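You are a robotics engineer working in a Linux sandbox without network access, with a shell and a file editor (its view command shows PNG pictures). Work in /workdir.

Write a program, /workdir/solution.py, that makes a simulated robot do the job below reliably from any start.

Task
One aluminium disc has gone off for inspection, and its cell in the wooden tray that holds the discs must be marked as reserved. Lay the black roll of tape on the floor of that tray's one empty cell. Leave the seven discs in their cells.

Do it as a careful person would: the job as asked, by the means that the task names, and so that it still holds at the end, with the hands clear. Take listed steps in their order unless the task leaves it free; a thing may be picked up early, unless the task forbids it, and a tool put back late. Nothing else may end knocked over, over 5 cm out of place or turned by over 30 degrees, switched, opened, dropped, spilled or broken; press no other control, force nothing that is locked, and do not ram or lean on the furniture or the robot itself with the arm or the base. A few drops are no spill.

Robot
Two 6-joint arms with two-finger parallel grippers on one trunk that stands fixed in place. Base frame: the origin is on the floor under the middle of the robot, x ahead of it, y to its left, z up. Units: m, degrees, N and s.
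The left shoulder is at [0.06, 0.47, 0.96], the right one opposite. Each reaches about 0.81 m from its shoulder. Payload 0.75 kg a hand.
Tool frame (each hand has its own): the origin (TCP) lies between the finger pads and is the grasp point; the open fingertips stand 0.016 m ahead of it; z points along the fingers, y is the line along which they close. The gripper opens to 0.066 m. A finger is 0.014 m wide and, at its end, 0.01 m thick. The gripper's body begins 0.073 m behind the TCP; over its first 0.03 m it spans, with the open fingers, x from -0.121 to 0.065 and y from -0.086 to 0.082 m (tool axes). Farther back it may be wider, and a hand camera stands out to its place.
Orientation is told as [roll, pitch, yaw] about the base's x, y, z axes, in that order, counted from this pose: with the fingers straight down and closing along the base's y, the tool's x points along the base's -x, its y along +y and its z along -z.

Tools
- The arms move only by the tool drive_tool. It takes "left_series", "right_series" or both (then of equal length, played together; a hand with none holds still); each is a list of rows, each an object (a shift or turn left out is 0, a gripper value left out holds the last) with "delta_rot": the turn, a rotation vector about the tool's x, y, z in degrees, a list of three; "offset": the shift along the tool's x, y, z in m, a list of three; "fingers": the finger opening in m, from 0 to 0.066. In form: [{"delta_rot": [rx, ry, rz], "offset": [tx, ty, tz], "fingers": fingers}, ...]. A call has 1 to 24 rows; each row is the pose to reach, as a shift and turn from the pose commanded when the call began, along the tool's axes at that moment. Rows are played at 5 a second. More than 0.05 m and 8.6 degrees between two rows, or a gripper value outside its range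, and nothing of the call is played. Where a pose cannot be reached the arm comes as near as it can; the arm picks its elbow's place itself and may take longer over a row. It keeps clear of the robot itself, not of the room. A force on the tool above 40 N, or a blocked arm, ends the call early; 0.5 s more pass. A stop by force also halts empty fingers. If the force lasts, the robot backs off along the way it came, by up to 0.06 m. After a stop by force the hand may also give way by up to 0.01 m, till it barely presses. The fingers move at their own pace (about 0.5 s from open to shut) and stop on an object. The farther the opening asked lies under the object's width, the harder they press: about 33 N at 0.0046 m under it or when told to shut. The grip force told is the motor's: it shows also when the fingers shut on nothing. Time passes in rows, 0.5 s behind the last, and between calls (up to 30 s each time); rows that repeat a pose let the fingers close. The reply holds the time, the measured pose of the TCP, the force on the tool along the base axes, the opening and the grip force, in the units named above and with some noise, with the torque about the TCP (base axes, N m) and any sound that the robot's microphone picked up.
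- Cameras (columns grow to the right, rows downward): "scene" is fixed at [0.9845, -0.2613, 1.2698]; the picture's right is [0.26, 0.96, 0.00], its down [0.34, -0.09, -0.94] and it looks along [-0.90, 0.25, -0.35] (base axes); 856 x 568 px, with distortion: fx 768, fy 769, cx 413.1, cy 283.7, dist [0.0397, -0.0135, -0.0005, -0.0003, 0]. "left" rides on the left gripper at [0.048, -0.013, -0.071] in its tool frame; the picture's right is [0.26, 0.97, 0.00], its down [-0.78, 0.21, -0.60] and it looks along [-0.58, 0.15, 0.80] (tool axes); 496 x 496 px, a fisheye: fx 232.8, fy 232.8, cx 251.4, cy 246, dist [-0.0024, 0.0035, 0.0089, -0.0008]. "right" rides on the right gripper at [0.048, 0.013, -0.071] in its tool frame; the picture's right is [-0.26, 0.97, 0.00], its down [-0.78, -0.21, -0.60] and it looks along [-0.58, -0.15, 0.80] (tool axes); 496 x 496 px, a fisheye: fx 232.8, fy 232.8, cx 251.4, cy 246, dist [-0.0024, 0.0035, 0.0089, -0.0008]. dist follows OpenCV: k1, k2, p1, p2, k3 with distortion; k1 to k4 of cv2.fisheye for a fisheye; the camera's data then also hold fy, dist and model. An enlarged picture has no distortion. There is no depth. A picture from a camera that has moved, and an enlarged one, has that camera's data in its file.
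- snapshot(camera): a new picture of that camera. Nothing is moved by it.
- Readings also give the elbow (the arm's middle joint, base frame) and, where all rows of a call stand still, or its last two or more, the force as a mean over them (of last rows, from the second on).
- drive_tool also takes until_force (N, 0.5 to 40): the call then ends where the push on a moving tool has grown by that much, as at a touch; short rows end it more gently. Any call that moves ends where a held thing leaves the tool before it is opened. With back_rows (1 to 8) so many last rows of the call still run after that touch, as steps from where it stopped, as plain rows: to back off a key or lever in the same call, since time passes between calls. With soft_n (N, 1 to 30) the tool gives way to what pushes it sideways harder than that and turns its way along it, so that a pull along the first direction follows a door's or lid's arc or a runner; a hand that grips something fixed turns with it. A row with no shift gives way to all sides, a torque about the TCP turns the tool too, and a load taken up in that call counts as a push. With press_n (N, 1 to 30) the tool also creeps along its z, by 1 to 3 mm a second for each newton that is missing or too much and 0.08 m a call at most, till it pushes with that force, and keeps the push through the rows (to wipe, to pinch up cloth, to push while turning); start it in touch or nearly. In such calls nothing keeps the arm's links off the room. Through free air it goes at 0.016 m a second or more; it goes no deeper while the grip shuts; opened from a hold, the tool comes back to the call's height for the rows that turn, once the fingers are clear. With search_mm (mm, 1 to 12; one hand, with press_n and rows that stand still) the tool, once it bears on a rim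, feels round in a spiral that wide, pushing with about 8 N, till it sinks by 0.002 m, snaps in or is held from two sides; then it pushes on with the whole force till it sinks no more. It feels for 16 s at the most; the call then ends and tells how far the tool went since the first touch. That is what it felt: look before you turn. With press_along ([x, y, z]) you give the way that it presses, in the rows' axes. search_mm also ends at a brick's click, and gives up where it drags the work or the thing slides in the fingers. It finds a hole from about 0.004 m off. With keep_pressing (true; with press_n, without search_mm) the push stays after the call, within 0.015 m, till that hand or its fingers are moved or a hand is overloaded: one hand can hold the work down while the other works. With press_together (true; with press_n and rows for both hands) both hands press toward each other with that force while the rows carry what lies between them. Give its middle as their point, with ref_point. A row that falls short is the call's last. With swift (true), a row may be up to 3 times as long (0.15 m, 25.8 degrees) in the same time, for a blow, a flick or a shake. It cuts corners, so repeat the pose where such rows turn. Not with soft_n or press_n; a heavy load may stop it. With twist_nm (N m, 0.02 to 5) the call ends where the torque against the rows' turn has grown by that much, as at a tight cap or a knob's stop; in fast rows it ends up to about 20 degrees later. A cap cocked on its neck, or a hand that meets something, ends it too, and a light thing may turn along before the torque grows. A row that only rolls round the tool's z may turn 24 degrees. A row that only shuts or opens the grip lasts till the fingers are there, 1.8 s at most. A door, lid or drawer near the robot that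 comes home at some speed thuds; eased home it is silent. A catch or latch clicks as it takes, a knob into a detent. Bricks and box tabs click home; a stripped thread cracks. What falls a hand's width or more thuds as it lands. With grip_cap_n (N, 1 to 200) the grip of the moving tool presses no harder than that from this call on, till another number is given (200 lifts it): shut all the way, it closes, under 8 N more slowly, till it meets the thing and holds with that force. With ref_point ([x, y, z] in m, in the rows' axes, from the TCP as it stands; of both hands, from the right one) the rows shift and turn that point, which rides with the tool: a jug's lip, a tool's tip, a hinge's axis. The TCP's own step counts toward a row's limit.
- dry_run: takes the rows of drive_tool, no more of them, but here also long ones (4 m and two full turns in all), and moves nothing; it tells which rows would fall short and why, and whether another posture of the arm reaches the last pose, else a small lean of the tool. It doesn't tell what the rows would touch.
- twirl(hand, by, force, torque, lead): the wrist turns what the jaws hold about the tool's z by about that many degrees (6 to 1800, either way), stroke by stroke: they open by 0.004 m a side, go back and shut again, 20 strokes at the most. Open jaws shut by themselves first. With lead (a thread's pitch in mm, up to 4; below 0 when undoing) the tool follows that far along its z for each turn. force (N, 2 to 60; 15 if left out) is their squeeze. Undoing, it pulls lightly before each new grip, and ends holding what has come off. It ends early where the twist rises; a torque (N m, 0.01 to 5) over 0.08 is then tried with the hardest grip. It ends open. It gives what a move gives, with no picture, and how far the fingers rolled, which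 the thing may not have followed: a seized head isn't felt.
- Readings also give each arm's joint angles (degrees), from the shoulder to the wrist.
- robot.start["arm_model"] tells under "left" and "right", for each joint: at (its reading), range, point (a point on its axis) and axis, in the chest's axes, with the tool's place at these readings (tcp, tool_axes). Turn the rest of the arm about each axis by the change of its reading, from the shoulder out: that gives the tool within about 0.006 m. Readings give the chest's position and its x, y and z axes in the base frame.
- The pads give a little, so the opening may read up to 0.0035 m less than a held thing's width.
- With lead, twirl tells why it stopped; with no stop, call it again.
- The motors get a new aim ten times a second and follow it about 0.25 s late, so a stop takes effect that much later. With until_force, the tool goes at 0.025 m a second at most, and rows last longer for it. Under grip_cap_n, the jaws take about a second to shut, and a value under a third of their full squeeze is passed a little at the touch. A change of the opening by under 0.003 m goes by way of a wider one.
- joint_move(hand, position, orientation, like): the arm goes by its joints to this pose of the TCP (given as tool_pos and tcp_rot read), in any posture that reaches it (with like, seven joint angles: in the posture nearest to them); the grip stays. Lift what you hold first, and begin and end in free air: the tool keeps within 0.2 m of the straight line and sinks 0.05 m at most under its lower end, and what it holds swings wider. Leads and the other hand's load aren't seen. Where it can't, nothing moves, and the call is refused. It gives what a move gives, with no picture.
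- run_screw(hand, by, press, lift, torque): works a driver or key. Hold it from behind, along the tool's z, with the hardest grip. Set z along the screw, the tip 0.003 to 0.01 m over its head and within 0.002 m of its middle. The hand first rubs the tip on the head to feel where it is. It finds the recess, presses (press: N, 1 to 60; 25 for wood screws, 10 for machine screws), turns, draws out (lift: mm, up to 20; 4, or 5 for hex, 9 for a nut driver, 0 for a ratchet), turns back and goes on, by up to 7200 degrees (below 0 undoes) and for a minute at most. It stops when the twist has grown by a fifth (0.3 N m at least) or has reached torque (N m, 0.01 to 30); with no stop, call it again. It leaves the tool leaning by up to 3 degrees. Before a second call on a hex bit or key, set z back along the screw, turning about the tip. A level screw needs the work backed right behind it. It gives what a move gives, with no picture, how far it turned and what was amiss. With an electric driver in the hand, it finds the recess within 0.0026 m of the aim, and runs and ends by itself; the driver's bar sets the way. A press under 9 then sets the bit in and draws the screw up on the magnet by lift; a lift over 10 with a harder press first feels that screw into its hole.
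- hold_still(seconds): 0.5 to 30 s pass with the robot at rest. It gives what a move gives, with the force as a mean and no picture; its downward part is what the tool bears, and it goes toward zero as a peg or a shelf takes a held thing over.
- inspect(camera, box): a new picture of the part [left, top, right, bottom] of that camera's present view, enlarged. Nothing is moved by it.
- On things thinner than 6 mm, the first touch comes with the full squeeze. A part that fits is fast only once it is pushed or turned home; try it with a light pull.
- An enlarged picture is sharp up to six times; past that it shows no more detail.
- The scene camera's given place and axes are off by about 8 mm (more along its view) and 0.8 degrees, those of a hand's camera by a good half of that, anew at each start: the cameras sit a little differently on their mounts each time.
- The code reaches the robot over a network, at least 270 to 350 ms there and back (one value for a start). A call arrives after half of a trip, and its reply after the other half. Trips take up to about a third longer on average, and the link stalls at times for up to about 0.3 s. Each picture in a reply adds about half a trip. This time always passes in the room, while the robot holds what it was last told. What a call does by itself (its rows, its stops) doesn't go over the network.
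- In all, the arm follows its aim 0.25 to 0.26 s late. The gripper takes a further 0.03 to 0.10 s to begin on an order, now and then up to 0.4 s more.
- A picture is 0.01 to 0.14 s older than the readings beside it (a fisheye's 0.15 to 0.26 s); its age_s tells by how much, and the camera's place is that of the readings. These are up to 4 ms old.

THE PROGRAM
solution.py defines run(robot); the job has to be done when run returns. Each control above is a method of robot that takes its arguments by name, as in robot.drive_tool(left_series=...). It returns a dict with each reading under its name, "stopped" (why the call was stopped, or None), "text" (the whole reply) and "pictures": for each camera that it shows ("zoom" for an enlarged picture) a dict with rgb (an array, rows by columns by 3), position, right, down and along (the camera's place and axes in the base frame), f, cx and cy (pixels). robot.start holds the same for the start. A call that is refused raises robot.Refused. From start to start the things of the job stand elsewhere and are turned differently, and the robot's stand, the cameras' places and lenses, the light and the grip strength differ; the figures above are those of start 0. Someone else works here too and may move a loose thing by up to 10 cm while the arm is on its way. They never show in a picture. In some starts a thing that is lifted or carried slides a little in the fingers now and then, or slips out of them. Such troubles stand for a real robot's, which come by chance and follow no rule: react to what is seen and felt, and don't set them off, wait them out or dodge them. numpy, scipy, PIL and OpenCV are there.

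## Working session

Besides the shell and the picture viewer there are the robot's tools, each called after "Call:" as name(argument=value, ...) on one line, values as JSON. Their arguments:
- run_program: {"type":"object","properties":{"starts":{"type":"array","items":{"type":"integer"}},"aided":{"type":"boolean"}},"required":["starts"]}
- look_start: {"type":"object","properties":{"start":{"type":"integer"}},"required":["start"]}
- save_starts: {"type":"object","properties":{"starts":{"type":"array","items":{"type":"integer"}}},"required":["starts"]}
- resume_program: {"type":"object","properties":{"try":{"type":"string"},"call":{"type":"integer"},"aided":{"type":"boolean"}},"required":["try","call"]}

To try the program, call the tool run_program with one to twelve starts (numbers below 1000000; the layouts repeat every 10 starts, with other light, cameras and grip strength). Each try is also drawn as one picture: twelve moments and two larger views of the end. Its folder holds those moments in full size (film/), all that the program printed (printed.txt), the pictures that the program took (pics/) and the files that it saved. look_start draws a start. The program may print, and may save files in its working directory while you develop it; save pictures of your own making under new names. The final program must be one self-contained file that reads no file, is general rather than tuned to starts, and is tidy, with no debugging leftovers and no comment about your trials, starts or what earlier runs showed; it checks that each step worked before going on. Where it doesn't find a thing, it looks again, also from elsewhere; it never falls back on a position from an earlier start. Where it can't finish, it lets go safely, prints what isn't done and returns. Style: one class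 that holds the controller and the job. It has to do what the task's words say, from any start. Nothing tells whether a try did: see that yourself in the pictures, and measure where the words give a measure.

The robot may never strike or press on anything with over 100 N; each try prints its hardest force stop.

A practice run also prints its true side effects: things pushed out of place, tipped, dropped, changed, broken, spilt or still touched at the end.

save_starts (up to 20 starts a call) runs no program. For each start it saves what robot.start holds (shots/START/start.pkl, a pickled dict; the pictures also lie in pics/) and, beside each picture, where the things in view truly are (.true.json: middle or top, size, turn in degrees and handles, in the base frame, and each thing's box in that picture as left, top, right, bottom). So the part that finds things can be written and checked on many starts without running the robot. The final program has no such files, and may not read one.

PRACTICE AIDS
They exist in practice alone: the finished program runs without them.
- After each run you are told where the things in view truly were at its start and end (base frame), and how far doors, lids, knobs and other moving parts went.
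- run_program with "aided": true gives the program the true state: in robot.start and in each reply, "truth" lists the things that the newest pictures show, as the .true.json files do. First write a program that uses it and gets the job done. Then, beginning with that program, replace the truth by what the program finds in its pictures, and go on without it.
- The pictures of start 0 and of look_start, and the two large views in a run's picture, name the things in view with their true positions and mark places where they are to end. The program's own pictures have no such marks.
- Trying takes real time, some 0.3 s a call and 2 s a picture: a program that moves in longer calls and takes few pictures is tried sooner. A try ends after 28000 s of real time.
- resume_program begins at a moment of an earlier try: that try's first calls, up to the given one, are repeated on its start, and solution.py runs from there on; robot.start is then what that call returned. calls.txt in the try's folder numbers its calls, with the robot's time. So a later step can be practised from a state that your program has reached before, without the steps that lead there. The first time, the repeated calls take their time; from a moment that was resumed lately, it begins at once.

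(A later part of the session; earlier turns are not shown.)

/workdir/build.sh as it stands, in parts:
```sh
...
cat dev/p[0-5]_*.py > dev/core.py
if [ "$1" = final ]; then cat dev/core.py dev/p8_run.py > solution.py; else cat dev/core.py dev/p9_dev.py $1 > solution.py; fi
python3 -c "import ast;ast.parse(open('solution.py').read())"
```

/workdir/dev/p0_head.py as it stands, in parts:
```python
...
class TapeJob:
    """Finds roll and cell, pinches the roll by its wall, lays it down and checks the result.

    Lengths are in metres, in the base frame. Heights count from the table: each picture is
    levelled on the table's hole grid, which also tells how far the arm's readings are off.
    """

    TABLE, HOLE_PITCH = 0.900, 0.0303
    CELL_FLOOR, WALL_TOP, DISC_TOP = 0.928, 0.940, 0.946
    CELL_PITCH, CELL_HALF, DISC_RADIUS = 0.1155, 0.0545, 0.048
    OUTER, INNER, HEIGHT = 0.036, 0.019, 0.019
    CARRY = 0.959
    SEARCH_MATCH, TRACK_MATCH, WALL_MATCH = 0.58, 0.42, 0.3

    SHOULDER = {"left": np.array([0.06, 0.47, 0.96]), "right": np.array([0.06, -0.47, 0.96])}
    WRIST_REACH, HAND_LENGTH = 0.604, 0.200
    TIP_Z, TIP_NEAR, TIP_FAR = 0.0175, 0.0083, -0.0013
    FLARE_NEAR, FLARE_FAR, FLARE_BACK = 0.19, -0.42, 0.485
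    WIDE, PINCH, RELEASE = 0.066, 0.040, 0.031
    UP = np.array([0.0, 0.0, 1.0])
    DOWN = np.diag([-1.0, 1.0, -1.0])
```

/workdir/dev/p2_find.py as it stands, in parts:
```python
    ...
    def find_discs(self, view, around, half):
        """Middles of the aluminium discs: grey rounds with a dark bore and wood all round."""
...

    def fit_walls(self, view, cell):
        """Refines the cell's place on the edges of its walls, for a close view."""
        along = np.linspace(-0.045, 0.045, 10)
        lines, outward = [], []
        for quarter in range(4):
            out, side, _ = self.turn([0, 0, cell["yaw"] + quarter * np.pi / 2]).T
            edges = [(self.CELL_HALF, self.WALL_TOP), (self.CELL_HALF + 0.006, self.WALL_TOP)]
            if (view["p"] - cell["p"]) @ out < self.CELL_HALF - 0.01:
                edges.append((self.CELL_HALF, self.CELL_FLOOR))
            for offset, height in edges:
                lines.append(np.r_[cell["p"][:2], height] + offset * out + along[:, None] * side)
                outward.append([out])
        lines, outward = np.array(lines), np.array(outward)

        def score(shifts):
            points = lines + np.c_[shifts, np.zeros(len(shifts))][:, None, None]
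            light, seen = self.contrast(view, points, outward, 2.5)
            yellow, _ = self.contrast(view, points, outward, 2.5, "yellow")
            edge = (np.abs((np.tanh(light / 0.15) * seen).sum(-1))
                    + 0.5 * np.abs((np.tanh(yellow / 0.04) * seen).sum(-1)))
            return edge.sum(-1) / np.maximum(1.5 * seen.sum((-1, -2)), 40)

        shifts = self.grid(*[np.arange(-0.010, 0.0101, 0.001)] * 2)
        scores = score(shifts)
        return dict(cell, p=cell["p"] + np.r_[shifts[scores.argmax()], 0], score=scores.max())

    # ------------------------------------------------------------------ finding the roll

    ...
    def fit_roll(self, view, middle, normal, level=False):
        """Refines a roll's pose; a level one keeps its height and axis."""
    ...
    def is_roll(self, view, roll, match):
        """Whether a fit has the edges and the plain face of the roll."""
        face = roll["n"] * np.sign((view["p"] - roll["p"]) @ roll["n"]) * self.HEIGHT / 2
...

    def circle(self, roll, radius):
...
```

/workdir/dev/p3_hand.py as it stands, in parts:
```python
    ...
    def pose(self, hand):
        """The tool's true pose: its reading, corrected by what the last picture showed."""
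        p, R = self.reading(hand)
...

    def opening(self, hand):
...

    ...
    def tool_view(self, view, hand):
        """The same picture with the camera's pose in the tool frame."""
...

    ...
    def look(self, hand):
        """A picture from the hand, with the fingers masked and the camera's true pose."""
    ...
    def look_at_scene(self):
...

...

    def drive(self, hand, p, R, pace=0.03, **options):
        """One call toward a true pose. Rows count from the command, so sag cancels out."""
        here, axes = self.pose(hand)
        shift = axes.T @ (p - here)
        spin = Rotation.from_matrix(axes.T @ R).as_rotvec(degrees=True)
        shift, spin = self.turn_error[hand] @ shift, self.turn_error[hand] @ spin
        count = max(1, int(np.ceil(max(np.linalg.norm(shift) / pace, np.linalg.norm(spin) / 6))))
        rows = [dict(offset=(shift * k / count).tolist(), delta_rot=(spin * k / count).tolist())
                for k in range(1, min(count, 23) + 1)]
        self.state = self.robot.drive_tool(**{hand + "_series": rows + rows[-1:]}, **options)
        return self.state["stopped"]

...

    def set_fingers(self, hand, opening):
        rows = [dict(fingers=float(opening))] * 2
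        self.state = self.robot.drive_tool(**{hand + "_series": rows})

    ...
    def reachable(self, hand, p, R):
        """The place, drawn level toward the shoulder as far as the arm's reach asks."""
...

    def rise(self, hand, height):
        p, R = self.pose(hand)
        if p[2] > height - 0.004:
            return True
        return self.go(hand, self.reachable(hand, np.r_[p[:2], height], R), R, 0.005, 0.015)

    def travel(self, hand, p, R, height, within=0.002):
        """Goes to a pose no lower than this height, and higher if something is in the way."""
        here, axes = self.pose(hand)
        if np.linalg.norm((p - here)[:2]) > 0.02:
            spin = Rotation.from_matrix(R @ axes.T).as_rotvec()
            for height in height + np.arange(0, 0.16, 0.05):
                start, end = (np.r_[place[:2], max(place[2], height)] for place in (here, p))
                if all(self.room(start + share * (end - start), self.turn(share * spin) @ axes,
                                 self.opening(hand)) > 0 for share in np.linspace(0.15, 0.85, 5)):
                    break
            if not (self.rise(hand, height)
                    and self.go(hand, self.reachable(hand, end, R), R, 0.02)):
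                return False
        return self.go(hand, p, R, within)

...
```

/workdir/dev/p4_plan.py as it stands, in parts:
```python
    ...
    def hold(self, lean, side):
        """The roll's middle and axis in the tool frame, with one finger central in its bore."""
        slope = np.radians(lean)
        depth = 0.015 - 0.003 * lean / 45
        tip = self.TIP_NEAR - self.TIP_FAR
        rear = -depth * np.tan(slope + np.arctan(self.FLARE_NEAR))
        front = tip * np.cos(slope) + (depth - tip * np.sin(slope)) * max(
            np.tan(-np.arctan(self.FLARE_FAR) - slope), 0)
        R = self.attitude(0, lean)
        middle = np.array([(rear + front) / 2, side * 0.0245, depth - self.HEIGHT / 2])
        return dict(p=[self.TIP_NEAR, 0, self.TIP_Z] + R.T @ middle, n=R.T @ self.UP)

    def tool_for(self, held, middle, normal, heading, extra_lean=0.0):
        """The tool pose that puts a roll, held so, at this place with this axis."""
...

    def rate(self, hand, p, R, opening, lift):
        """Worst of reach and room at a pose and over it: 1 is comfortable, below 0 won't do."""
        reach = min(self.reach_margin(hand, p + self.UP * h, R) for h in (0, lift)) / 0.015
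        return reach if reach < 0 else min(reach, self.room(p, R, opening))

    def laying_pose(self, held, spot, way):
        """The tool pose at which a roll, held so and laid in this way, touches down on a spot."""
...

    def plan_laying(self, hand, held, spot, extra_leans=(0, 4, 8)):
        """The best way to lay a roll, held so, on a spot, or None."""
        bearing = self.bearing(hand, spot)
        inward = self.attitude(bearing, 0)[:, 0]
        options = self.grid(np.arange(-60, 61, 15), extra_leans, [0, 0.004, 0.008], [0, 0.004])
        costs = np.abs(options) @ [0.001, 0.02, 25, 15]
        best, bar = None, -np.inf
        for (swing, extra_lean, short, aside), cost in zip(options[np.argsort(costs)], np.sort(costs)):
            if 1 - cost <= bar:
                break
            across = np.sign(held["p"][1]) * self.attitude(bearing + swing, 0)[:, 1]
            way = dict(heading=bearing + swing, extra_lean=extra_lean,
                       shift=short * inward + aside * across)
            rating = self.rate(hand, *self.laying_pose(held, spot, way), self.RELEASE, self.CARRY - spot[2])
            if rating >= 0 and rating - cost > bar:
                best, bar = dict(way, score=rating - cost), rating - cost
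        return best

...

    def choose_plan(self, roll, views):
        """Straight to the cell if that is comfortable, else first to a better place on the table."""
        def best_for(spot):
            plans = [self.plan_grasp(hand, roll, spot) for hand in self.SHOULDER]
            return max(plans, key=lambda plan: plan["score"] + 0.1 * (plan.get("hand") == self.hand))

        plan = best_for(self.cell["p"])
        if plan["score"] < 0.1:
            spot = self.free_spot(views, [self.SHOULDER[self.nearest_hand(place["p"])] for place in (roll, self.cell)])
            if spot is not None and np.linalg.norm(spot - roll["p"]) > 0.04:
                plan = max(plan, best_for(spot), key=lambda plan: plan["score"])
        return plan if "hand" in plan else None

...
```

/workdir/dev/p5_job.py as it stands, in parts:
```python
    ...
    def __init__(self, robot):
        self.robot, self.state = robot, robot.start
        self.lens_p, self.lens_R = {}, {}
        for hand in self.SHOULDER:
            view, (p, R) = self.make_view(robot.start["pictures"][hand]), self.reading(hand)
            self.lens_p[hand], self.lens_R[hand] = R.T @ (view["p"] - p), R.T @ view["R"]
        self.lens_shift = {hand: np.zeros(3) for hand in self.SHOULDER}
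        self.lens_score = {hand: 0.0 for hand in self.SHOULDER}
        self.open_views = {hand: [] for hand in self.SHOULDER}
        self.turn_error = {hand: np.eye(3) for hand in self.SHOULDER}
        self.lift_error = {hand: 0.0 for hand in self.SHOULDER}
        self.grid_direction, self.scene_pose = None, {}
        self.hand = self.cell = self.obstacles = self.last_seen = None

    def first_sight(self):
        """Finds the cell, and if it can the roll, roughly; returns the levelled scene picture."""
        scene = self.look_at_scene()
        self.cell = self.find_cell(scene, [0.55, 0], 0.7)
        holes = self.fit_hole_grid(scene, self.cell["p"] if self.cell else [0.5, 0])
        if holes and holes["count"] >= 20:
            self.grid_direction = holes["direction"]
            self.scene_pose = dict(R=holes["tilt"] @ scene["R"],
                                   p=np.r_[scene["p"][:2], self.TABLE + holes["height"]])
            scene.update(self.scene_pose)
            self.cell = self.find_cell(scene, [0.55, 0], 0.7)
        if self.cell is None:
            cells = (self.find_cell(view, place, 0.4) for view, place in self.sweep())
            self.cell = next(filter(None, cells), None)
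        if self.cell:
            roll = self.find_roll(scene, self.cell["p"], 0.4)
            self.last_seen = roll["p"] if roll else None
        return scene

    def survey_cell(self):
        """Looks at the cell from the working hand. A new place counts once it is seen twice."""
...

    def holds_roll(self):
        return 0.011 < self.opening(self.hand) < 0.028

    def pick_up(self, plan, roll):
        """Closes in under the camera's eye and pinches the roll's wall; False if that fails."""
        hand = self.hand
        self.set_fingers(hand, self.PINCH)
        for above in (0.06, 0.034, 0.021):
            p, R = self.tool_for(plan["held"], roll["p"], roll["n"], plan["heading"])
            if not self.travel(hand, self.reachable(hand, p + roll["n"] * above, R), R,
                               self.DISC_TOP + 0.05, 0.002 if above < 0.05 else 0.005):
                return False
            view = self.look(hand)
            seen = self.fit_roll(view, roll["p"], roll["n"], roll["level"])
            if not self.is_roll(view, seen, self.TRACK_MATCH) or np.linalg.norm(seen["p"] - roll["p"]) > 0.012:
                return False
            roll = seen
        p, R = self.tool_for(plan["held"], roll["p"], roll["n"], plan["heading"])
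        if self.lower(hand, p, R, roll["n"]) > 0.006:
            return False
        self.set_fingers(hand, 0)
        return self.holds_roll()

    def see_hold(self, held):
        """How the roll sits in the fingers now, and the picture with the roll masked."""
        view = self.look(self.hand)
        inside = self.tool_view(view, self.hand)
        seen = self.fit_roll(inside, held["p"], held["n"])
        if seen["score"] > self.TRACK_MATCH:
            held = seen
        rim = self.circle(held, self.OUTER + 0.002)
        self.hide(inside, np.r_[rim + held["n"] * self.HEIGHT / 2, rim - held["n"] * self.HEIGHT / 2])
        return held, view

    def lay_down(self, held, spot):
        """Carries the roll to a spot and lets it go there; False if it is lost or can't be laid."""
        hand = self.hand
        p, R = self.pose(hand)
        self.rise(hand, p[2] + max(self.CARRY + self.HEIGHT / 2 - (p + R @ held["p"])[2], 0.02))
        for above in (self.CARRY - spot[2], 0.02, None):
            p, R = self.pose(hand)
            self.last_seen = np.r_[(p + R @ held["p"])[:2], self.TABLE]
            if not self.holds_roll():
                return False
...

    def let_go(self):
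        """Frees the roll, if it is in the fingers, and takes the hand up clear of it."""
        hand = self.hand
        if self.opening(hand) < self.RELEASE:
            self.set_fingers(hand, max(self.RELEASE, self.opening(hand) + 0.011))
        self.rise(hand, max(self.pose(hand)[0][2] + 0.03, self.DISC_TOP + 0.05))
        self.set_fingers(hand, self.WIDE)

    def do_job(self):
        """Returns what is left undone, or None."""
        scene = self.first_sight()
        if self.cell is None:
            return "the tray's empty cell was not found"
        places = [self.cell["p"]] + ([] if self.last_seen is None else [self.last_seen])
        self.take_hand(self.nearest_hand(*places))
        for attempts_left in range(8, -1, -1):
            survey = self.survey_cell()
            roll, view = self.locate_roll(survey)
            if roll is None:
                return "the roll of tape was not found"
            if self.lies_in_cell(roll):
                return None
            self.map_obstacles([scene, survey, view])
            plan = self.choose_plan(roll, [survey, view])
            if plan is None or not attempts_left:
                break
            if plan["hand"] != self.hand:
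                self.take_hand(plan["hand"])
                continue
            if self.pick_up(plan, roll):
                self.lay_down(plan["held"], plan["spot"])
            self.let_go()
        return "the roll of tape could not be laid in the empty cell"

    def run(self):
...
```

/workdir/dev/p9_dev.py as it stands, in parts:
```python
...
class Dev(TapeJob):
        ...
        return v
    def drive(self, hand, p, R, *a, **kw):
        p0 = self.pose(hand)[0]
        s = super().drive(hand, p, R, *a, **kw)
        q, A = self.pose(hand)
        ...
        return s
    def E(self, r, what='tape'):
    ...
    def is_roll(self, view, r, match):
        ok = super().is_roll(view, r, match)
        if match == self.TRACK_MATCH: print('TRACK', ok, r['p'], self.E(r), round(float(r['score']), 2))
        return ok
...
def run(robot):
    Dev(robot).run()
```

```bash
cd /workdir && python3 - <<'E'
s=open('dev/p0_head.py').read()
s=s.replace("SEARCH_MATCH, TRACK_MATCH, WALL_MATCH = 0.58, 0.42, 0.3","SEARCH_MATCH, TRACK_MATCH = 0.58, 0.45")
open('dev/p0_head.py','w').write(s)

s=open('dev/p2_find.py').read()
a=s.index("    def fit_walls"); b=s.index("    # ------------------------------------------------------------------ finding the roll")
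s=s[:a]+s[b:]
open('dev/p2_find.py','w').write(s)

s=open('dev/p3_hand.py').read()
a=s.index("    def drive(self"); b=s.index("    def set_fingers")
s=s[:a]+'''    def drive(self, hand, p, R, pace):
        """One call toward a true pose; tells why it was stopped. Sag cancels out of the rows."""
        here, axes = self.pose(hand)
        shift = self.turn_error[hand] @ axes.T @ (p - here)
        spin = self.turn_error[hand] @ Rotation.from_matrix(axes.T @ R).as_rotvec(degrees=True)
        count = min(int(max(np.linalg.norm(shift) / pace, np.linalg.norm(spin) / 5)) + 1, 23)
        rows = [dict(offset=(shift * k / count).tolist(), delta_rot=(spin * k / count).tolist())
                for k in range(1, count + 1)]
        self.state = self.robot.drive_tool(**{hand + "_series": rows + rows[-1:]})
        return self.state["stopped"]

    def angle_to(self, hand, R):
        return Rotation.from_matrix(self.pose(hand)[1].T @ R).magnitude()

    def go(self, hand, p, R, within, pace):
        """Drives and corrects till the readings show the pose; False if stopped or short of it."""
        lead = np.zeros(3)
        for _ in range(6):
            miss = np.linalg.norm(p - self.pose(hand)[0]) + 0.1 * self.angle_to(hand, R)
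            if miss < within or np.linalg.norm(lead) > 0.06:
                break
            if self.drive(hand, p, R, pace):
                return False
            lead += p - self.pose(hand)[0]
        return np.linalg.norm(p - self.pose(hand)[0]) < within + 0.005

    def lower(self, hand, p, R, axis):
        """Comes down on a pose in short steps till it is there or bears; tells what is left."""
        free, stalls = None, 0
        left = (self.pose(hand)[0] - p) @ axis
        for _ in range(int(left / 0.004) + 8):
            here, axes = self.pose(hand)
            aside = p - here + left * axis
            step = aside * (np.linalg.norm(aside) > 0.0025) - axis * np.clip(left, 0.003, 0.005)
            if left < 0.001 or stalls == 2 or self.drive(
                    hand, here + step, R if self.angle_to(hand, R) > 0.04 else axes, 0.004):
                break
            gained = (here - self.pose(hand)[0]) @ axis
            left -= gained
            push = np.array(self.state[hand + "_contact_force"]) @ axis
            if gained > 0.003:
                free = max(push, 5) if free is None else min(free, max(push, 5))
            if push > (free or 10) + 9:
                break
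            stalls = stalls + 1 if gained < 0.0012 and push > (free or 7) + 2.5 else 0
        return (self.pose(hand)[0] - p) @ axis

'''+s[b:]
s=s.replace('''        return self.go(hand, self.reachable(hand, np.r_[p[:2], height], R), R, 0.005, 0.015)''','''        return self.go(hand, self.reachable(hand, np.r_[p[:2], height], R), R, 0.006, self.pace(hand) / 2)''')
s=s.replace('''    def rise(self''','''    def holds_roll(self, hand):
        return 0.011 < self.opening(hand) < 0.028

    def pace(self, hand):
        """The length of a row: a hand with the roll goes more gently."""
        return 0.014 if self.holds_roll(hand) else 0.03

    def rise(self''')
s=s.replace("def travel(self, hand, p, R, height, within=0.002):","def travel(self, hand, p, R, height, within):")
s=s.replace("R, 0.02)):\n                return False\n        return self.go(hand, p, R, within)","R, 0.02, self.pace(hand))):\n                return False\n        return self.go(hand, p, R, within, 0.014)")
open('dev/p3_hand.py','w').write(s)

s=open('dev/p4_plan.py').read()
s=s.replace("middle = np.array([(rear + front) / 2, side","middle = np.array([(rear + front) / 2 + 0.004 * np.sin(slope), side")
s=s.replace("for h in (0, lift)) / 0.015","for h in (0, lift)) / 0.012").replace("[0.001, 0.02, 25, 15]","[0.001, 0.03, 25, 15]")
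s=s.replace("depth = 0.015 - 0.003 * lean / 45","depth = 0.015 - 0.002 * lean / 45")
open('dev/p4_plan.py','w').write(s)

s=open('dev/p5_job.py').read()
a=s.index("    def holds_roll"); b=s.index("    def let_go")
s=s[:a]+'''    def pick_up(self, plan, roll):
        """Closes in under the camera's eye and pinches the roll's wall; False if that fails."""
        hand = self.hand
        self.set_fingers(hand, self.PINCH)
        for above, within in ((0.06, 0.008), (0.028, 0.004)):
            p, R = self.tool_for(plan["held"], roll["p"], roll["n"], plan["heading"])
            hover = self.reachable(hand, p + roll["n"] * above, R)
            if not self.travel(hand, hover, R, self.DISC_TOP + 0.05, within):
                return False
            view = self.look(hand)
            seen = self.fit_roll(view, roll["p"], roll["n"], roll["level"])
            if (not self.is_roll(view, seen, self.TRACK_MATCH)
                    or np.linalg.norm(seen["p"] - roll["p"]) > 0.012):
                return False
            roll = seen
        p, R = self.tool_for(plan["held"], roll["p"], roll["n"], plan["heading"])
        if self.lower(hand, p, R, roll["n"]) > 0.006:
            return False
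        self.set_fingers(hand, 0)
        return self.holds_roll(hand)

    def see_hold(self, held):
        """How the roll sits in the fingers now; None if it is gone or has slid too far."""
        if not self.holds_roll(self.hand):
            return None
        inside = self.tool_view(self.look(self.hand), self.hand)
        seen = self.fit_roll(inside, held["p"], held["n"])
        return seen if self.is_roll(inside, seen, self.TRACK_MATCH) else None

    def carry_height(self, held):
        """The tool's height at which the roll, held so, passes over walls and discs."""
        R = self.pose(self.hand)[1]
        lowest = (self.circle(held, self.OUTER) - held["n"] * self.HEIGHT / 2) @ R[2]
        return self.CARRY - lowest.min()

    def tray_has_moved(self):
        """Whether none of the discs that the scene camera saw before is in its place."""
        if not len(self.scene_discs):
            return False
        discs = self.find_discs(self.look_at_scene(), self.cell["p"], 0.3)
        return not (np.linalg.norm(discs[:, None] - self.scene_discs, axis=2) < 0.01).any()

    def lay_down(self, held, spot):
        """Lifts the roll and sets it on a spot, watching how it sits; False if that fails."""
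        hand = self.hand
        self.rise(hand, max(self.carry_height(held), self.pose(hand)[0][2] + 0.02))
        p = R = None
        for _ in range(5):
            self.last_seen = np.r_[self.pose(hand)[0][:2], self.TABLE]
            seen = self.see_hold(held)
            if seen is None:
                return False
            if p is not None and np.linalg.norm(seen["p"] - held["p"]) < 0.004 and seen["n"] @ held["n"] > 0.996:
                self.last_seen = spot
                return not self.tray_has_moved() and self.lower(hand, p - 0.002 * self.UP, R, self.UP) < 0.009
            held = seen
            way = self.plan_laying(hand, held, spot, (0, -4, 4, -8, 8, -14, 14, -22, 22))
            if way is None:
                return False
            p, R = self.laying_pose(held, spot, way)
            hover = p + self.UP * (self.CARRY - spot[2])
            if not self.travel(hand, hover, R, max(hover[2], self.carry_height(held)), 0.004):
                return False
        return False

    def put_back(self, p, R):
        """Sets the roll down, by touch, where it was picked up."""
        hand = self.hand
        height = max(self.pose(hand)[0][2], self.CARRY + 0.06)
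        if np.linalg.norm((self.pose(hand)[0] - p)[:2]) > 0.02:
            self.travel(hand, self.reachable(hand, np.r_[p[:2], height], R), R, height, 0.008)
        self.lower(hand, p, R, self.UP)
        self.last_seen = np.r_[p[:2], self.TABLE]

'''+s[b:]
s=s.replace('''            if self.pick_up(plan, roll):
                self.lay_down(plan["held"], plan["spot"])
''','''            if self.pick_up(plan, roll):
                origin = self.pose(self.hand)
                if not self.lay_down(plan["held"], plan["spot"]) and self.holds_roll(self.hand):
                    self.put_back(*origin)
''')
s=s.replace('''            survey = self.survey_cell()
''','''            survey = self.survey_cell()
            scene = self.look_at_scene()
            self.scene_discs = self.find_discs(scene, self.cell["p"], 0.3)
''').replace("range(8, -1, -1)","range(10, -1, -1)").replace("        scene = self.first_sight()\n","        self.first_sight()\n").replace('''if roll else None
        return scene
''','''if roll else None
''').replace("roughly; returns the levelled scene picture.","roughly.")
s=s.replace("self.obstacles = self.last_seen = None","self.obstacles = self.last_seen = self.scene_discs = None")
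open('dev/p5_job.py','w').write(s)

s=open('dev/p9_dev.py').read()
a=s.index("    def fit_walls"); b=s.index("    def choose_plan")
s=s[:a]+'''    def tray_has_moved(self):
        r = super().tray_has_moved(); print('TRAYMOVED', r, len(self.scene_discs)); return r
    def put_back(self, *a):
        print('PUTBACK'); super().put_back(*a)
    def see_hold(self, held):
        h = super().see_hold(held)
        p, R = self.pose(self.hand)
        if h is None: print('HOLD None', self.opening(self.hand)); return h
        print('HOLD', (h['p'] * 1000).round(1), 'was', (held['p'] * 1000).round(1), 'lean', np.degrees(np.arctan2(-h['n'][0], -h['n'][2])).round(1), 'side', np.degrees(np.arcsin(h['n'][1])).round(1), 'sc', round(float(h.get('score', 0)), 2), 'err', self.E(dict(p=p + R @ h['p'])), 'tilt', np.degrees(np.arccos((R @ h['n'])[2])).round(1))
        return h
'''+s[b:]
s=s.replace("print('TRACK', ok, r['p'], self.E(r), round(float(r['score']), 2))","print('TRACK', ok, self.E(r) if r['p'][2] > .5 else 'inhand', round(float(r['score']), 2))")
s=s.replace("def drive(self, hand, p, R, *a, **kw):","def drive(self, hand, p, R, *a, **kw):")
s=s.replace('''    Dev(robot).run()''','''    import io, contextlib
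    with open('log.txt', 'w', buffering=1) as f, contextlib.redirect_stdout(f):
        Dev(robot).run()
    L = open('log.txt').read().splitlines()
    print(' | '.join(l[:60] for l in L if l.split()[0] in ('PLAN', 'PICK', 'LAY', 'PUTBACK', 'Done:', 'Not')))''')
open('dev/p9_dev.py','w').write(s)
E
sh build.sh
```

```text
(no output)
```

Call:
run_program(starts=[10,12,13,14,16,17,18,19], aided=true)

```text
start 10: the program ran to its end; ended at 179 s after 105 calls; force stops 0; side effects: none; picture: runs/008_start10/film.png
truly, at the start (base frame, m): insulating tape roll middle [0.355, -0.042, 0.909], turned 111.0 degrees; disc tray cell 1 top [0.471, -0.138, 0.928], turned -45.0 degrees; plywood disc middle [0.511, 0.115, 0.912], turned -45.0 degrees; aluminium disc middle [0.552, -0.057, 0.937], turned -5.0 degrees; aluminium disc middle [0.554, -0.222, 0.937], turned -45.0 degrees; aluminium disc middle [0.634, 0.024, 0.937], turned 35.0 degrees; plywood box middle [0.621, 0.218, 0.975], turned -45.0 degrees; disc tray middle [0.635, -0.058, 0.92], turned -45.0 degrees; aluminium disc middle [0.636, -0.14, 0.937], turned -5.0 degrees
truly, at the end (base frame, m): insulating tape roll middle [0.472, -0.14, 0.937], turned 41.0 degrees; disc tray cell 1 top [0.471, -0.138, 0.928], turned -45.0 degrees; aluminium disc middle [0.554, -0.222, 0.937], turned -45.0 degrees; plywood box middle [0.621, 0.218, 0.975], turned -45.0 degrees
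PLAN ('right', 'sc', 0.97, 'lean', -0.0, 'side', -1.0, 'swin | PICK True 0.0179 | LAY False 0.0178 | PUTBACK | PLAN ('right', 'sc', 0.97, 'lean', -0.0, 'side', -1.0, 'swin | PICK True 0.0173 | LAY True 0.0171 | Done: the roll lies in the empty cell.

start 12: the program ran to its end; ended at 853 s after 515 calls; force stops 0; side effects: none; picture: runs/008_start12/film.png
truly, at the start (base frame, m): insulating tape roll middle [0.355, -0.003, 0.909], turned -44.0 degrees; disc tray cell 1 top [0.475, -0.134, 0.928], turned -45.0 degrees; plywood disc middle [0.515, 0.12, 0.912], turned -45.0 degrees; aluminium disc middle [0.559, -0.218, 0.937], turned -45.0 degrees; aluminium disc middle [0.556, -0.053, 0.937], turned -5.0 degrees; aluminium disc middle [0.638, 0.028, 0.937], turned 35.0 degrees; plywood box middle [0.625, 0.222, 0.975], turned -45.0 degrees; aluminium disc middle [0.64, -0.136, 0.937], turned -5.0 degrees; disc tray middle [0.639, -0.054, 0.92], turned -45.0 degrees
truly, at the end (base frame, m): insulating tape roll middle [0.373, 0.007, 0.909], turned -35.0 degrees; disc tray cell 1 top [0.475, -0.134, 0.928], turned -45.0 degrees; aluminium disc middle [0.559, -0.218, 0.937], turned -45.0 degrees; plywood box middle [0.625, 0.222, 0.975], turned -45.0 degrees
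PLAN ('right', 'sc', 0.96, 'lean', -0.0, 'side', -1.0, 'swin | PICK True 0.0178 | LAY False 0.0178 | PUTBACK | PLAN ('right', 'sc', 0.96, 'lean', -0.0, 'side', -1.0, 'swin | PICK True 0.0177 | LAY False 0.0177 | PUTBACK | PLAN ('right', 'sc', 0.95, 'lean', 5.0, 'side', -1.0, 'swing | PICK True 0.0175 | LAY False 0.0178 | PUTBACK | PLAN ('right', 'sc', 0.95, 'lean', 5.0, 'side', -1.0, 'swing | PICK True 0.0175 | LAY False 0.0175 | PUTBACK | PLAN ('right', 'sc', 0.95, 'lean', 5.0, 'side', -1.0, 'swing | PICK True 0.0176 | LAY False 0.0175 | PUTBACK | PLAN ('right', 'sc', 0.95, 'lean', 5.0, 'side', -1.0, 'swing | PICK True 0.0178 | LAY False 0.0178 | PUTBACK | PLAN ('right', 'sc', 0.94, 'lean', 5.0, 'side', -1.0, 'swing | PICK True 0.0169 | LAY False 0.0169 | PUTBACK | PLAN ('right', 'sc', 0.94, 'lean', 5.0, 'side', -1.0, 'swing | PICK True 0.0169 | LAY False 0.0168 | PUTBACK | PLAN ('right', 'sc', 0.94, 'lean', 5.0, 'side', -1.0, 'swing | PICK True 0.0169 | LAY False 0.0169 | PUTBACK | PLAN ('right', 'sc', 0.94, 'lean', 5.0, 'side', -1.0, 'swing | PICK True 0.0169 | LAY False 0.0168 | PUTBACK | PLAN ('right', 'sc', 0.94, 'lean', 5.0, 'side', -1.0, 'swing | Not done: the roll of tape could not be laid in the empty ce

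start 13: the program ran to its end; ended at 897 s after 544 calls; force stops 0; side effects: none; picture: runs/008_start13/film.png
truly, at the start (base frame, m): insulating tape roll middle [0.383, -0.001, 0.909], turned -102.0 degrees; disc tray cell 1 top [0.516, -0.093, 0.928], turned -45.0 degrees; plywood disc middle [0.556, 0.161, 0.912], turned -45.0 degrees; aluminium disc middle [0.6, -0.177, 0.937], turned -45.0 degrees; aluminium disc middle [0.598, -0.012, 0.937], turned -5.0 degrees; aluminium disc middle [0.681, -0.095, 0.937], turned -5.0 degrees; aluminium disc middle [0.679, 0.069, 0.937], turned 35.0 degrees
truly, at the end (base frame, m): insulating tape roll middle [0.386, 0.046, 0.909], turned -150.0 degrees; disc tray cell 1 top [0.547, -0.128, 0.928], turned -40.0 degrees
PLAN ('right', 'sc', 0.93, 'lean', 10.0, 'side', 1.0, 'swing | PICK True 0.0179 | LAY False 0.0179 | PUTBACK | PLAN ('right', 'sc', 0.93, 'lean', 10.0, 'side', 1.0, 'swing | PICK True 0.0171 | LAY False 0.0171 | PUTBACK | PLAN ('right', 'sc', 0.93, 'lean', 10.0, 'side', 1.0, 'swing | PICK True 0.0179 | LAY False 0.0179 | PUTBACK | PLAN ('right', 'sc', 0.93, 'lean', 10.0, 'side', 1.0, 'swing | PICK True 0.0177 | LAY False 0.0177 | PUTBACK | PLAN ('right', 'sc', 0.93, 'lean', 10.0, 'side', 1.0, 'swing | PICK True 0.0182 | LAY False 0.018 | PUTBACK | PLAN ('right', 'sc', 0.92, 'lean', 10.0, 'side', 1.0, 'swing | PICK True 0.0178 | LAY False 0.0178 | PUTBACK | PLAN ('right', 'sc', 0.91, 'lean', 15.0, 'side', 1.0, 'swing | PICK True 0.0178 | LAY False 0.018 | PUTBACK | PLAN ('right', 'sc', 0.91, 'lean', 15.0, 'side', 1.0, 'swing | PICK True 0.017 | LAY False 0.017 | PUTBACK | PLAN ('right', 'sc', 0.91, 'lean', 15.0, 'side', 1.0, 'swing | PICK True 0.0179 | LAY False 0.0179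 | PUTBACK | PLAN ('right', 'sc', 0.92, 'lean', 15.0, 'side', 1.0, 'swing | PICK True 0.0181 | LAY False 0.0181 | PUTBACK | PLAN ('right', 'sc', 0.91, 'lean', 15.0, 'side', 1.0, 'swing | Not done: the roll of tape could not be laid in the empty ce

start 14: the program ran to its end; ended at 210 s after 122 calls; force stops 0; side effects: none; picture: runs/008_start14/film.png
truly, at the start (base frame, m): insulating tape roll middle [0.482, 0.055, 0.909], turned 98.0 degrees; disc tray cell 1 top [0.544, -0.066, 0.928], turned -45.0 degrees; aluminium disc middle [0.627, -0.149, 0.937], turned -45.0 degrees; aluminium disc middle [0.625, 0.016, 0.937], turned -5.0 degrees
truly, at the end (base frame, m): insulating tape roll middle [0.545, -0.064, 0.937], turned 139.0 degrees; disc tray cell 1 top [0.544, -0.066, 0.928], turned -45.0 degrees
PLAN ('right', 'sc', 0.77, 'lean', 40.0, 'side', 1.0, 'swing | PICK True 0.0192 | LAY False 0.0192 | PUTBACK | PLAN ('right', 'sc', 0.7, 'lean', 45.0, 'side', 1.0, 'swing' | PICK True 0.0196 | LAY False 0.0 | PLAN ('right', 'sc', 0.52, 'lean', 50.0, 'side', -1.0, 'swin | PICK True 0.0213 | LAY True 0.0199 | Done: the roll lies in the empty cell.

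start 16: the program ran to its end; ended at 120 s after 67 calls; force stops 0; side effects: none; picture: runs/008_start16/film.png
truly, at the start (base frame, m): insulating tape roll middle [0.477, -0.218, 0.909], turned 128.0 degrees; disc tray cell 1 top [0.566, -0.114, 0.928], turned -45.0 degrees; plywood disc middle [0.607, 0.14, 0.912], turned -45.0 degrees; aluminium disc middle [0.648, -0.032, 0.937], turned -5.0 degrees; aluminium disc middle [0.65, -0.197, 0.937], turned -45.0 degrees
truly, at the end (base frame, m): insulating tape roll middle [0.567, -0.116, 0.937], turned 115.0 degrees; disc tray cell 1 top [0.566, -0.114, 0.928], turned -45.0 degrees
PLAN ('right', 'sc', 0.88, 'lean', 25.0, 'side', 1.0, 'swing | PICK False 0.0399 | PLAN ('right', 'sc', 0.88, 'lean', 25.0, 'side', 1.0, 'swing | PICK True 0.0184 | LAY True 0.0183 | Done: the roll lies in the empty cell.

start 17: the program ran to its end; ended at 316 s after 187 calls; force stops 0; side effects: none; picture: runs/008_start17/film.png
truly, at the start (base frame, m): insulating tape roll middle [0.426, -0.005, 0.909], turned -45.0 degrees; disc tray cell 1 top [0.559, -0.121, 0.928], turned -45.0 degrees; plywood disc middle [0.6, 0.133, 0.912], turned -45.0 degrees; aluminium disc middle [0.641, -0.04, 0.937], turned -5.0 degrees; aluminium disc middle [0.643, -0.204, 0.937], turned -45.0 degrees
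truly, at the end (base frame, m): insulating tape roll middle [0.558, -0.127, 0.937], turned -96.0 degrees; disc tray cell 1 top [0.559, -0.121, 0.928], turned -45.0 degrees
PLAN ('right', 'sc', 0.91, 'lean', 15.0, 'side', 1.0, 'swing | PICK True 0.0179 | LAY False 0.0 | PLAN ('right', 'sc', 0.91, 'lean', 15.0, 'side', 1.0, 'swing | PICK True 0.0179 | LAY False 0.0179 | PUTBACK | PLAN ('right', 'sc', 0.91, 'lean', 15.0, 'side', 1.0, 'swing | PICK True 0.0186 | LAY False 0.0179 | PUTBACK | PLAN ('right', 'sc', 0.91, 'lean', 15.0, 'side', 1.0, 'swing | PICK True 0.0178 | LAY True 0.0177 | Done: the roll lies in the empty cell.

start 18: the program ran to its end; ended at 929 s after 541 calls; force stops 0; side effects: none; picture: runs/008_start18/film.png
truly, at the start (base frame, m): insulating tape roll middle [0.269, -0.055, 0.909], turned 54.0 degrees; disc tray cell 1 top [0.518, -0.092, 0.928], turned -45.0 degrees; aluminium disc middle [0.601, -0.175, 0.937], turned -45.0 degrees; plywood disc middle [0.558, 0.162, 0.912], turned -45.0 degrees; aluminium disc middle [0.599, -0.011, 0.937], turned -5.0 degrees; aluminium disc middle [0.682, -0.094, 0.937], turned -5.0 degrees; aluminium disc middle [0.68, 0.071, 0.937], turned 35.0 degrees; disc tray middle [0.682, -0.011, 0.92], turned -45.0 degrees; plywood box middle [0.668, 0.264, 0.975], turned -45.0 degrees
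truly, at the end (base frame, m): insulating tape roll middle [0.516, -0.09, 0.937], turned -10.0 degrees; disc tray cell 1 top [0.518, -0.092, 0.928], turned -45.0 degrees
PLAN ('right', 'sc', 0.93, 'lean', 10.0, 'side', 1.0, 'swing | PICK True 0.0176 | LAY False 0.0176 | PUTBACK | PLAN ('right', 'sc', 0.93, 'lean', 10.0, 'side', 1.0, 'swing | PICK True 0.0178 | LAY False 0.0179 | PUTBACK | PLAN ('right', 'sc', 0.93, 'lean', 10.0, 'side', 1.0, 'swing | PICK True 0.018 | LAY False 0.018 | PUTBACK | PLAN ('right', 'sc', 0.93, 'lean', 10.0, 'side', 1.0, 'swing | PICK True 0.0181 | LAY False 0.0181 | PUTBACK | PLAN ('right', 'sc', 0.93, 'lean', 10.0, 'side', 1.0, 'swing | PICK True 0.0181 | LAY False 0.0177 | PUTBACK | PLAN ('right', 'sc', 0.93, 'lean', 10.0, 'side', 1.0, 'swing | PICK True 0.018 | LAY False 0.018 | PUTBACK | PLAN ('right', 'sc', 0.93, 'lean', 10.0, 'side', 1.0, 'swing | PICK True 0.0173 | LAY False 0.0173 | PUTBACK | PLAN ('right', 'sc', 0.93, 'lean', 10.0, 'side', 1.0, 'swing | PICK True 0.0176 | LAY False 0.0178 | PUTBACK | PLAN ('right', 'sc', 0.93, 'lean', 10.0, 'side', 1.0, 'swing | PICK True 0.0174 | LAY True 0.0175 | Done: the roll lies in the empty cell.

start 19: the program ran to its end; ended at 155 s after 94 calls; force stops 0; side effects: none; picture: runs/008_start19/film.png
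truly, at the start (base frame, m): insulating tape roll middle [0.327, 0.239, 0.909], turned -58.0 degrees; disc tray cell 1 top [0.481, 0.253, 0.928], turned 0.0 degrees; plywood disc middle [0.33, 0.461, 0.912], turned 0.0 degrees; aluminium disc middle [0.481, 0.368, 0.937], turned 40.0 degrees; aluminium disc middle [0.481, 0.483, 0.937], turned 80.0 degrees; plywood box middle [0.335, 0.611, 0.975], turned 0.0 degrees; disc tray middle [0.54, 0.426, 0.92], turned 0.0 degrees; aluminium disc middle [0.599, 0.368, 0.937], turned 40.0 degrees; aluminium disc middle [0.599, 0.253, 0.937], turned 0.0 degrees; aluminium disc middle [0.599, 0.483, 0.937], turned 80.0 degrees
truly, at the end (base frame, m): insulating tape roll middle [0.484, 0.251, 0.937], turned -69.0 degrees; disc tray cell 1 top [0.481, 0.253, 0.928], turned 0.0 degrees; plywood disc middle [0.33, 0.461, 0.912], turned 0.0 degrees; aluminium disc middle [0.481, 0.368, 0.937], turned 40.0 degrees; aluminium disc middle [0.481, 0.483, 0.937], turned 80.0 degrees; disc tray middle [0.54, 0.426, 0.92], turned 0.0 degrees; aluminium disc middle [0.599, 0.368, 0.937], turned 40.0 degrees; aluminium disc middle [0.599, 0.483, 0.937], turned 80.0 degrees; aluminium disc middle [0.599, 0.253, 0.937], turned 0.0 degrees
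PLAN ('left', 'sc', 0.98, 'lean', -0.0, 'side', -1.0, 'swing | PICK True 0.0167 | LAY True 0.0164 | PLAN ('left', 'sc', 0.98, 'lean', -0.0, 'side', -1.0, 'swing | PICK True 0.0179 | LAY True 0.0178 | Done: the roll lies in the empty cell.
```

```bash
cd /workdir; for s in 10 12 13 14 17 18 19; do echo == $s; grep -E "^(HOLD|TRACK|TRAYM|PUTBACK|LAY|WAY|INCELL)" runs/008_start$s/log.txt | head -24 | cut -c1-150; done
```

```text
== 10
INCELL False [151.6  10.1 -18.5]
TRACK True [ 0.7 -0.3  0.5] 0.65
TRACK True [ 0.5 -0.   0.5] 0.64
TRACK True inhand 0.75
HOLD [ -0.1 -26.8  15.2] was [  1.8 -24.5  12. ] lean -0.6 side -2.0 sc 0.75 err [ 1.2 -1.1 -2.3] tilt 2.0
WAY (0.95, 'swing', 45, 'extra', 0.0, array([ 0., -0.,  0.]))
TRACK False inhand 0.79
HOLD None 0.0178
LAY False 0.0178
PUTBACK
INCELL False [153.9   8.1 -18.5]
TRACK True [0.6 0.1 0.5] 0.66
TRACK True [0.5 0.4 0.5] 0.64
TRACK True inhand 0.74
HOLD [  0.  -26.5  10.6] was [  1.8 -24.5  12. ] lean 0.1 side -1.0 sc 0.74 err [ 0.4 -0.1 -2.8] tilt 1.3
WAY (0.92, 'swing', -45, 'extra', 0.0, array([-0., -0.,  0.]))
TRACK True inhand 0.75
HOLD [  0.2 -26.1  10.8] was [  0.  -26.5  10.6] lean -1.6 side 0.3 sc 0.75 err [-0.   0.2 -0.6] tilt 0.9
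TRAYMOVED False 4
LAY True 0.0171
INCELL True [-0.4 -0.8  9.5]
== 12
INCELL False [180.4 -12.2 -18.5]
TRACK True [0.  0.6 0.5] 0.68
TRACK True [0.  1.  0.5] 0.65
TRACK False inhand 0.81
HOLD None 0.0178
LAY False 0.0178
PUTBACK
INCELL False [177.5 -13.9 -18.5]
TRACK True [0.1 0.9 0.5] 0.7
TRACK True [0.2 0.9 0.5] 0.69
TRACK False inhand 0.84
HOLD None 0.0177
LAY False 0.0177
PUTBACK
INCELL False [178.5 -16.3 -18.5]
TRACK True [-0.2  0.9  0.5] 0.7
TRACK True [0.  1.2 0.5] 0.67
TRACK True inhand 0.79
HOLD [  0.9 -26.4  12.6] was [  2.6 -24.5  12.7] lean 6.5 side -1.7 sc 0.79 err [ 0.8  0.8 -0.5] tilt 1.2
WAY (0.95, 'swing', -45, 'extra', 0.0, array([-0., -0.,  0.]))
TRACK False inhand 0.77
HOLD None 0.0178
LAY False 0.0178
PUTBACK
== 13
INCELL False [162.6  22.6 -18.5]
TRACK True [-1.2  4.4  0.5] 0.73
TRACK True [-1.6  4.9  0.5] 0.71
TRACK True inhand 0.78
HOLD [ 0.4 26.3 12.8] was [ 3.4 24.5 13.2] lean 10.6 side 0.0 sc 0.78 err [-1.8  5.1 -0.5] tilt 0.7
WAY (0.97, 'swing', -30, 'extra', 0.0, array([-0.,  0.,  0.]))
TRACK False inhand 0.82
HOLD None 0.0179
LAY False 0.0179
PUTBACK
INCELL False [165.4  19.4 -18.5]
TRACK True [-1.5  5.6  0.5] 0.71
TRACK True [-1.6  5.5  0.5] 0.68
TRACK True inhand 0.75
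HOLD [ 0.6 26.3  9.4] was [ 3.4 24.5 13.2] lean 10.9 side 1.4 sc 0.75 err [-2.7  4.8 -1.7] tilt 2.4
WAY (0.95, 'swing', -30, 'extra', 0.0, array([-0.,  0.,  0.]))
TRACK False inhand 0.74
HOLD None 0.0171
LAY False 0.0171
PUTBACK
INCELL False [167.9  16.8 -18.5]
TRACK True [-1.3  5.4  0.5] 0.67
TRACK True [-1.5  5.5  0.5] 0.63
TRACK True inhand 0.79
== 14
INCELL False [129.8 -46.5 -18.5]
TRACK True [ 3.  -4.6  0.5] 0.74
TRACK True [ 2.6 -4.6  0.5] 0.68
TRACK False inhand 0.73
HOLD None 0.0192
LAY False 0.0192
PUTBACK
INCELL False [128.5 -51.5 -18.5]
TRACK True [ 2.7 -5.7  0.5] 0.74
TRACK True [ 3.  -6.3  0.5] 0.67
HOLD None 0.0
LAY False 0.0
INCELL False [112.7 -55.8 -18.5]
TRACK True [ 3.5 -6.6  0.5] 0.61
TRACK True [ 3.2 -6.5  0.5] 0.62
TRACK True inhand 0.59
HOLD [  4.7 -24.9  12.2] was [  9.2 -24.5  11.4] lean 43.6 side -2.0 sc 0.59 err [ 4.4 -5.2  0.4] tilt 7.0
WAY (0.85, 'swing', 30, 'extra', -4.0, array([ 0., -0.,  0.]))
TRACK True inhand 0.68
HOLD [  5.2 -25.1  12.9] was [  4.7 -24.9  12.2] lean 45.3 side -1.8 sc 0.68 err [ 2.8 -3.9  0.4] tilt 8.4
TRAYMOVED False 6
LAY True 0.0199
INCELL True [ 1.8 -5.3  9.5]
== 17
INCELL False [180.7   8.6 -18.5]
TRACK True [-3.5  7.9  0.5] 0.69
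TRACK True [-3.8  8.1  0.5] 0.77
HOLD None 0.0
LAY False 0.0
INCELL False [176.2  11.  -18.5]
TRACK True [-3.9  7.8  0.5] 0.76
TRACK True [-4.3  8.1  0.5] 0.73
TRACK True inhand 0.76
HOLD [ 1.  27.  13.7] was [ 4.1 24.5 13.6] lean 16.1 side 0.5 sc 0.76 err [-3.7  8.  -1. ] tilt 1.2
WAY (0.97, 'swing', -30, 'extra', 0.0, array([-0.,  0.,  0.]))
TRACK False inhand 0.79
HOLD None 0.0179
LAY False 0.0179
PUTBACK
INCELL False [181.   10.1 -18.5]
TRACK True [-4.6  8.3  0.5] 0.72
TRACK True [-4.7  8.3  0.5] 0.81
TRACK True inhand 0.76
HOLD [ 0.8 27.1 14.3] was [ 4.1 24.5 13.6] lean 9.7 side -2.3 sc 0.76 err [-3.6  7.3  0.8] tilt 5.2
WAY (0.86, 'swing', -15, 'extra', 4.0, array([-0.,  0.,  0.]))
TRACK False inhand 0.8
HOLD None 0.0179
LAY False 0.0179
== 18
INCELL False [207.4 144.8 -18.5]
TRACK True [-2.9  4.1  0.5] 0.75
TRACK True [-2.7  4.   0.5] 0.76
TRACK True inhand 0.73
HOLD [ 0.1 26.2 12.9] was [ 3.4 24.5 13.2] lean 11.0 side 0.0 sc 0.73 err [-3.7  5.4 -0.7] tilt 1.0
WAY (0.97, 'swing', -30, 'extra', 0.0, array([-0.,  0.,  0.]))
TRACK False inhand 0.77
HOLD None 0.0176
LAY False 0.0176
PUTBACK
INCELL False [206.9 144.7 -18.5]
TRACK True [-2.6  4.2  0.5] 0.75
TRACK True [-2.7  4.2  0.5] 0.78
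TRACK True inhand 0.76
HOLD [ 0.5 26.6 14.2] was [ 3.4 24.5 13.2] lean 12.3 side 0.0 sc 0.76 err [-2.9  4.9 -1. ] tilt 0.5
WAY (0.97, 'swing', -30, 'extra', 0.0, array([-0.,  0.,  0.]))
TRACK False inhand 0.77
HOLD None 0.0179
LAY False 0.0179
PUTBACK
INCELL False [209.8 144.  -18.5]
TRACK True [-2.9  4.6  0.5] 0.74
TRACK True [-2.8  4.3  0.5] 0.77
TRACK True inhand 0.75
== 19
INCELL False [156.4  13.  -18.5]
TRACK True [-2.1 -1.6  0.5] 0.69
TRACK True [-2.1 -1.6  0.5] 0.75
TRACK True inhand 0.84
HOLD [  0.6 -26.   12. ] was [  1.8 -24.5  12. ] lean -0.8 side -0.6 sc 0.84 err [-1.1 -1.4 -0.1] tilt 1.1
WAY (0.98, 'swing', -15, 'extra', 0.0, array([-0.,  0.,  0.]))
TRACK True inhand 0.87
HOLD [  0.4 -26.   11.9] was [  0.6 -26.   12. ] lean -0.4 side 0.4 sc 0.87 err [-1.2 -0.6 -0.3] tilt 1.0
TRAYMOVED False 3
LAY True 0.0164
INCELL False [-2.6  0.8 12.2]
TRACK True [-1.1 -1.2  0.8] 0.77
TRACK True [-0.6 -1.2  1.3] 0.84
TRACK True inhand 0.87
HOLD [  1.2 -26.4  12.7] was [  1.8 -24.5  12. ] lean -0.0 side 0.4 sc 0.87 err [-0.2 -0.1  0. ] tilt 1.1
WAY (0.98, 'swing', -15, 'extra', 0.0, array([-0.,  0.,  0.]))
TRACK True inhand 0.88
HOLD [  1.1 -26.5  12.8] was [  1.2 -26.4  12.7] lean 0.0 side -0.0 sc 0.88 err [-0.1 -0.6  0.4] tilt 0.5
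TRAYMOVED False 3
LAY True 0.0178
INCELL True [-0.7  1.5  9.5]
```

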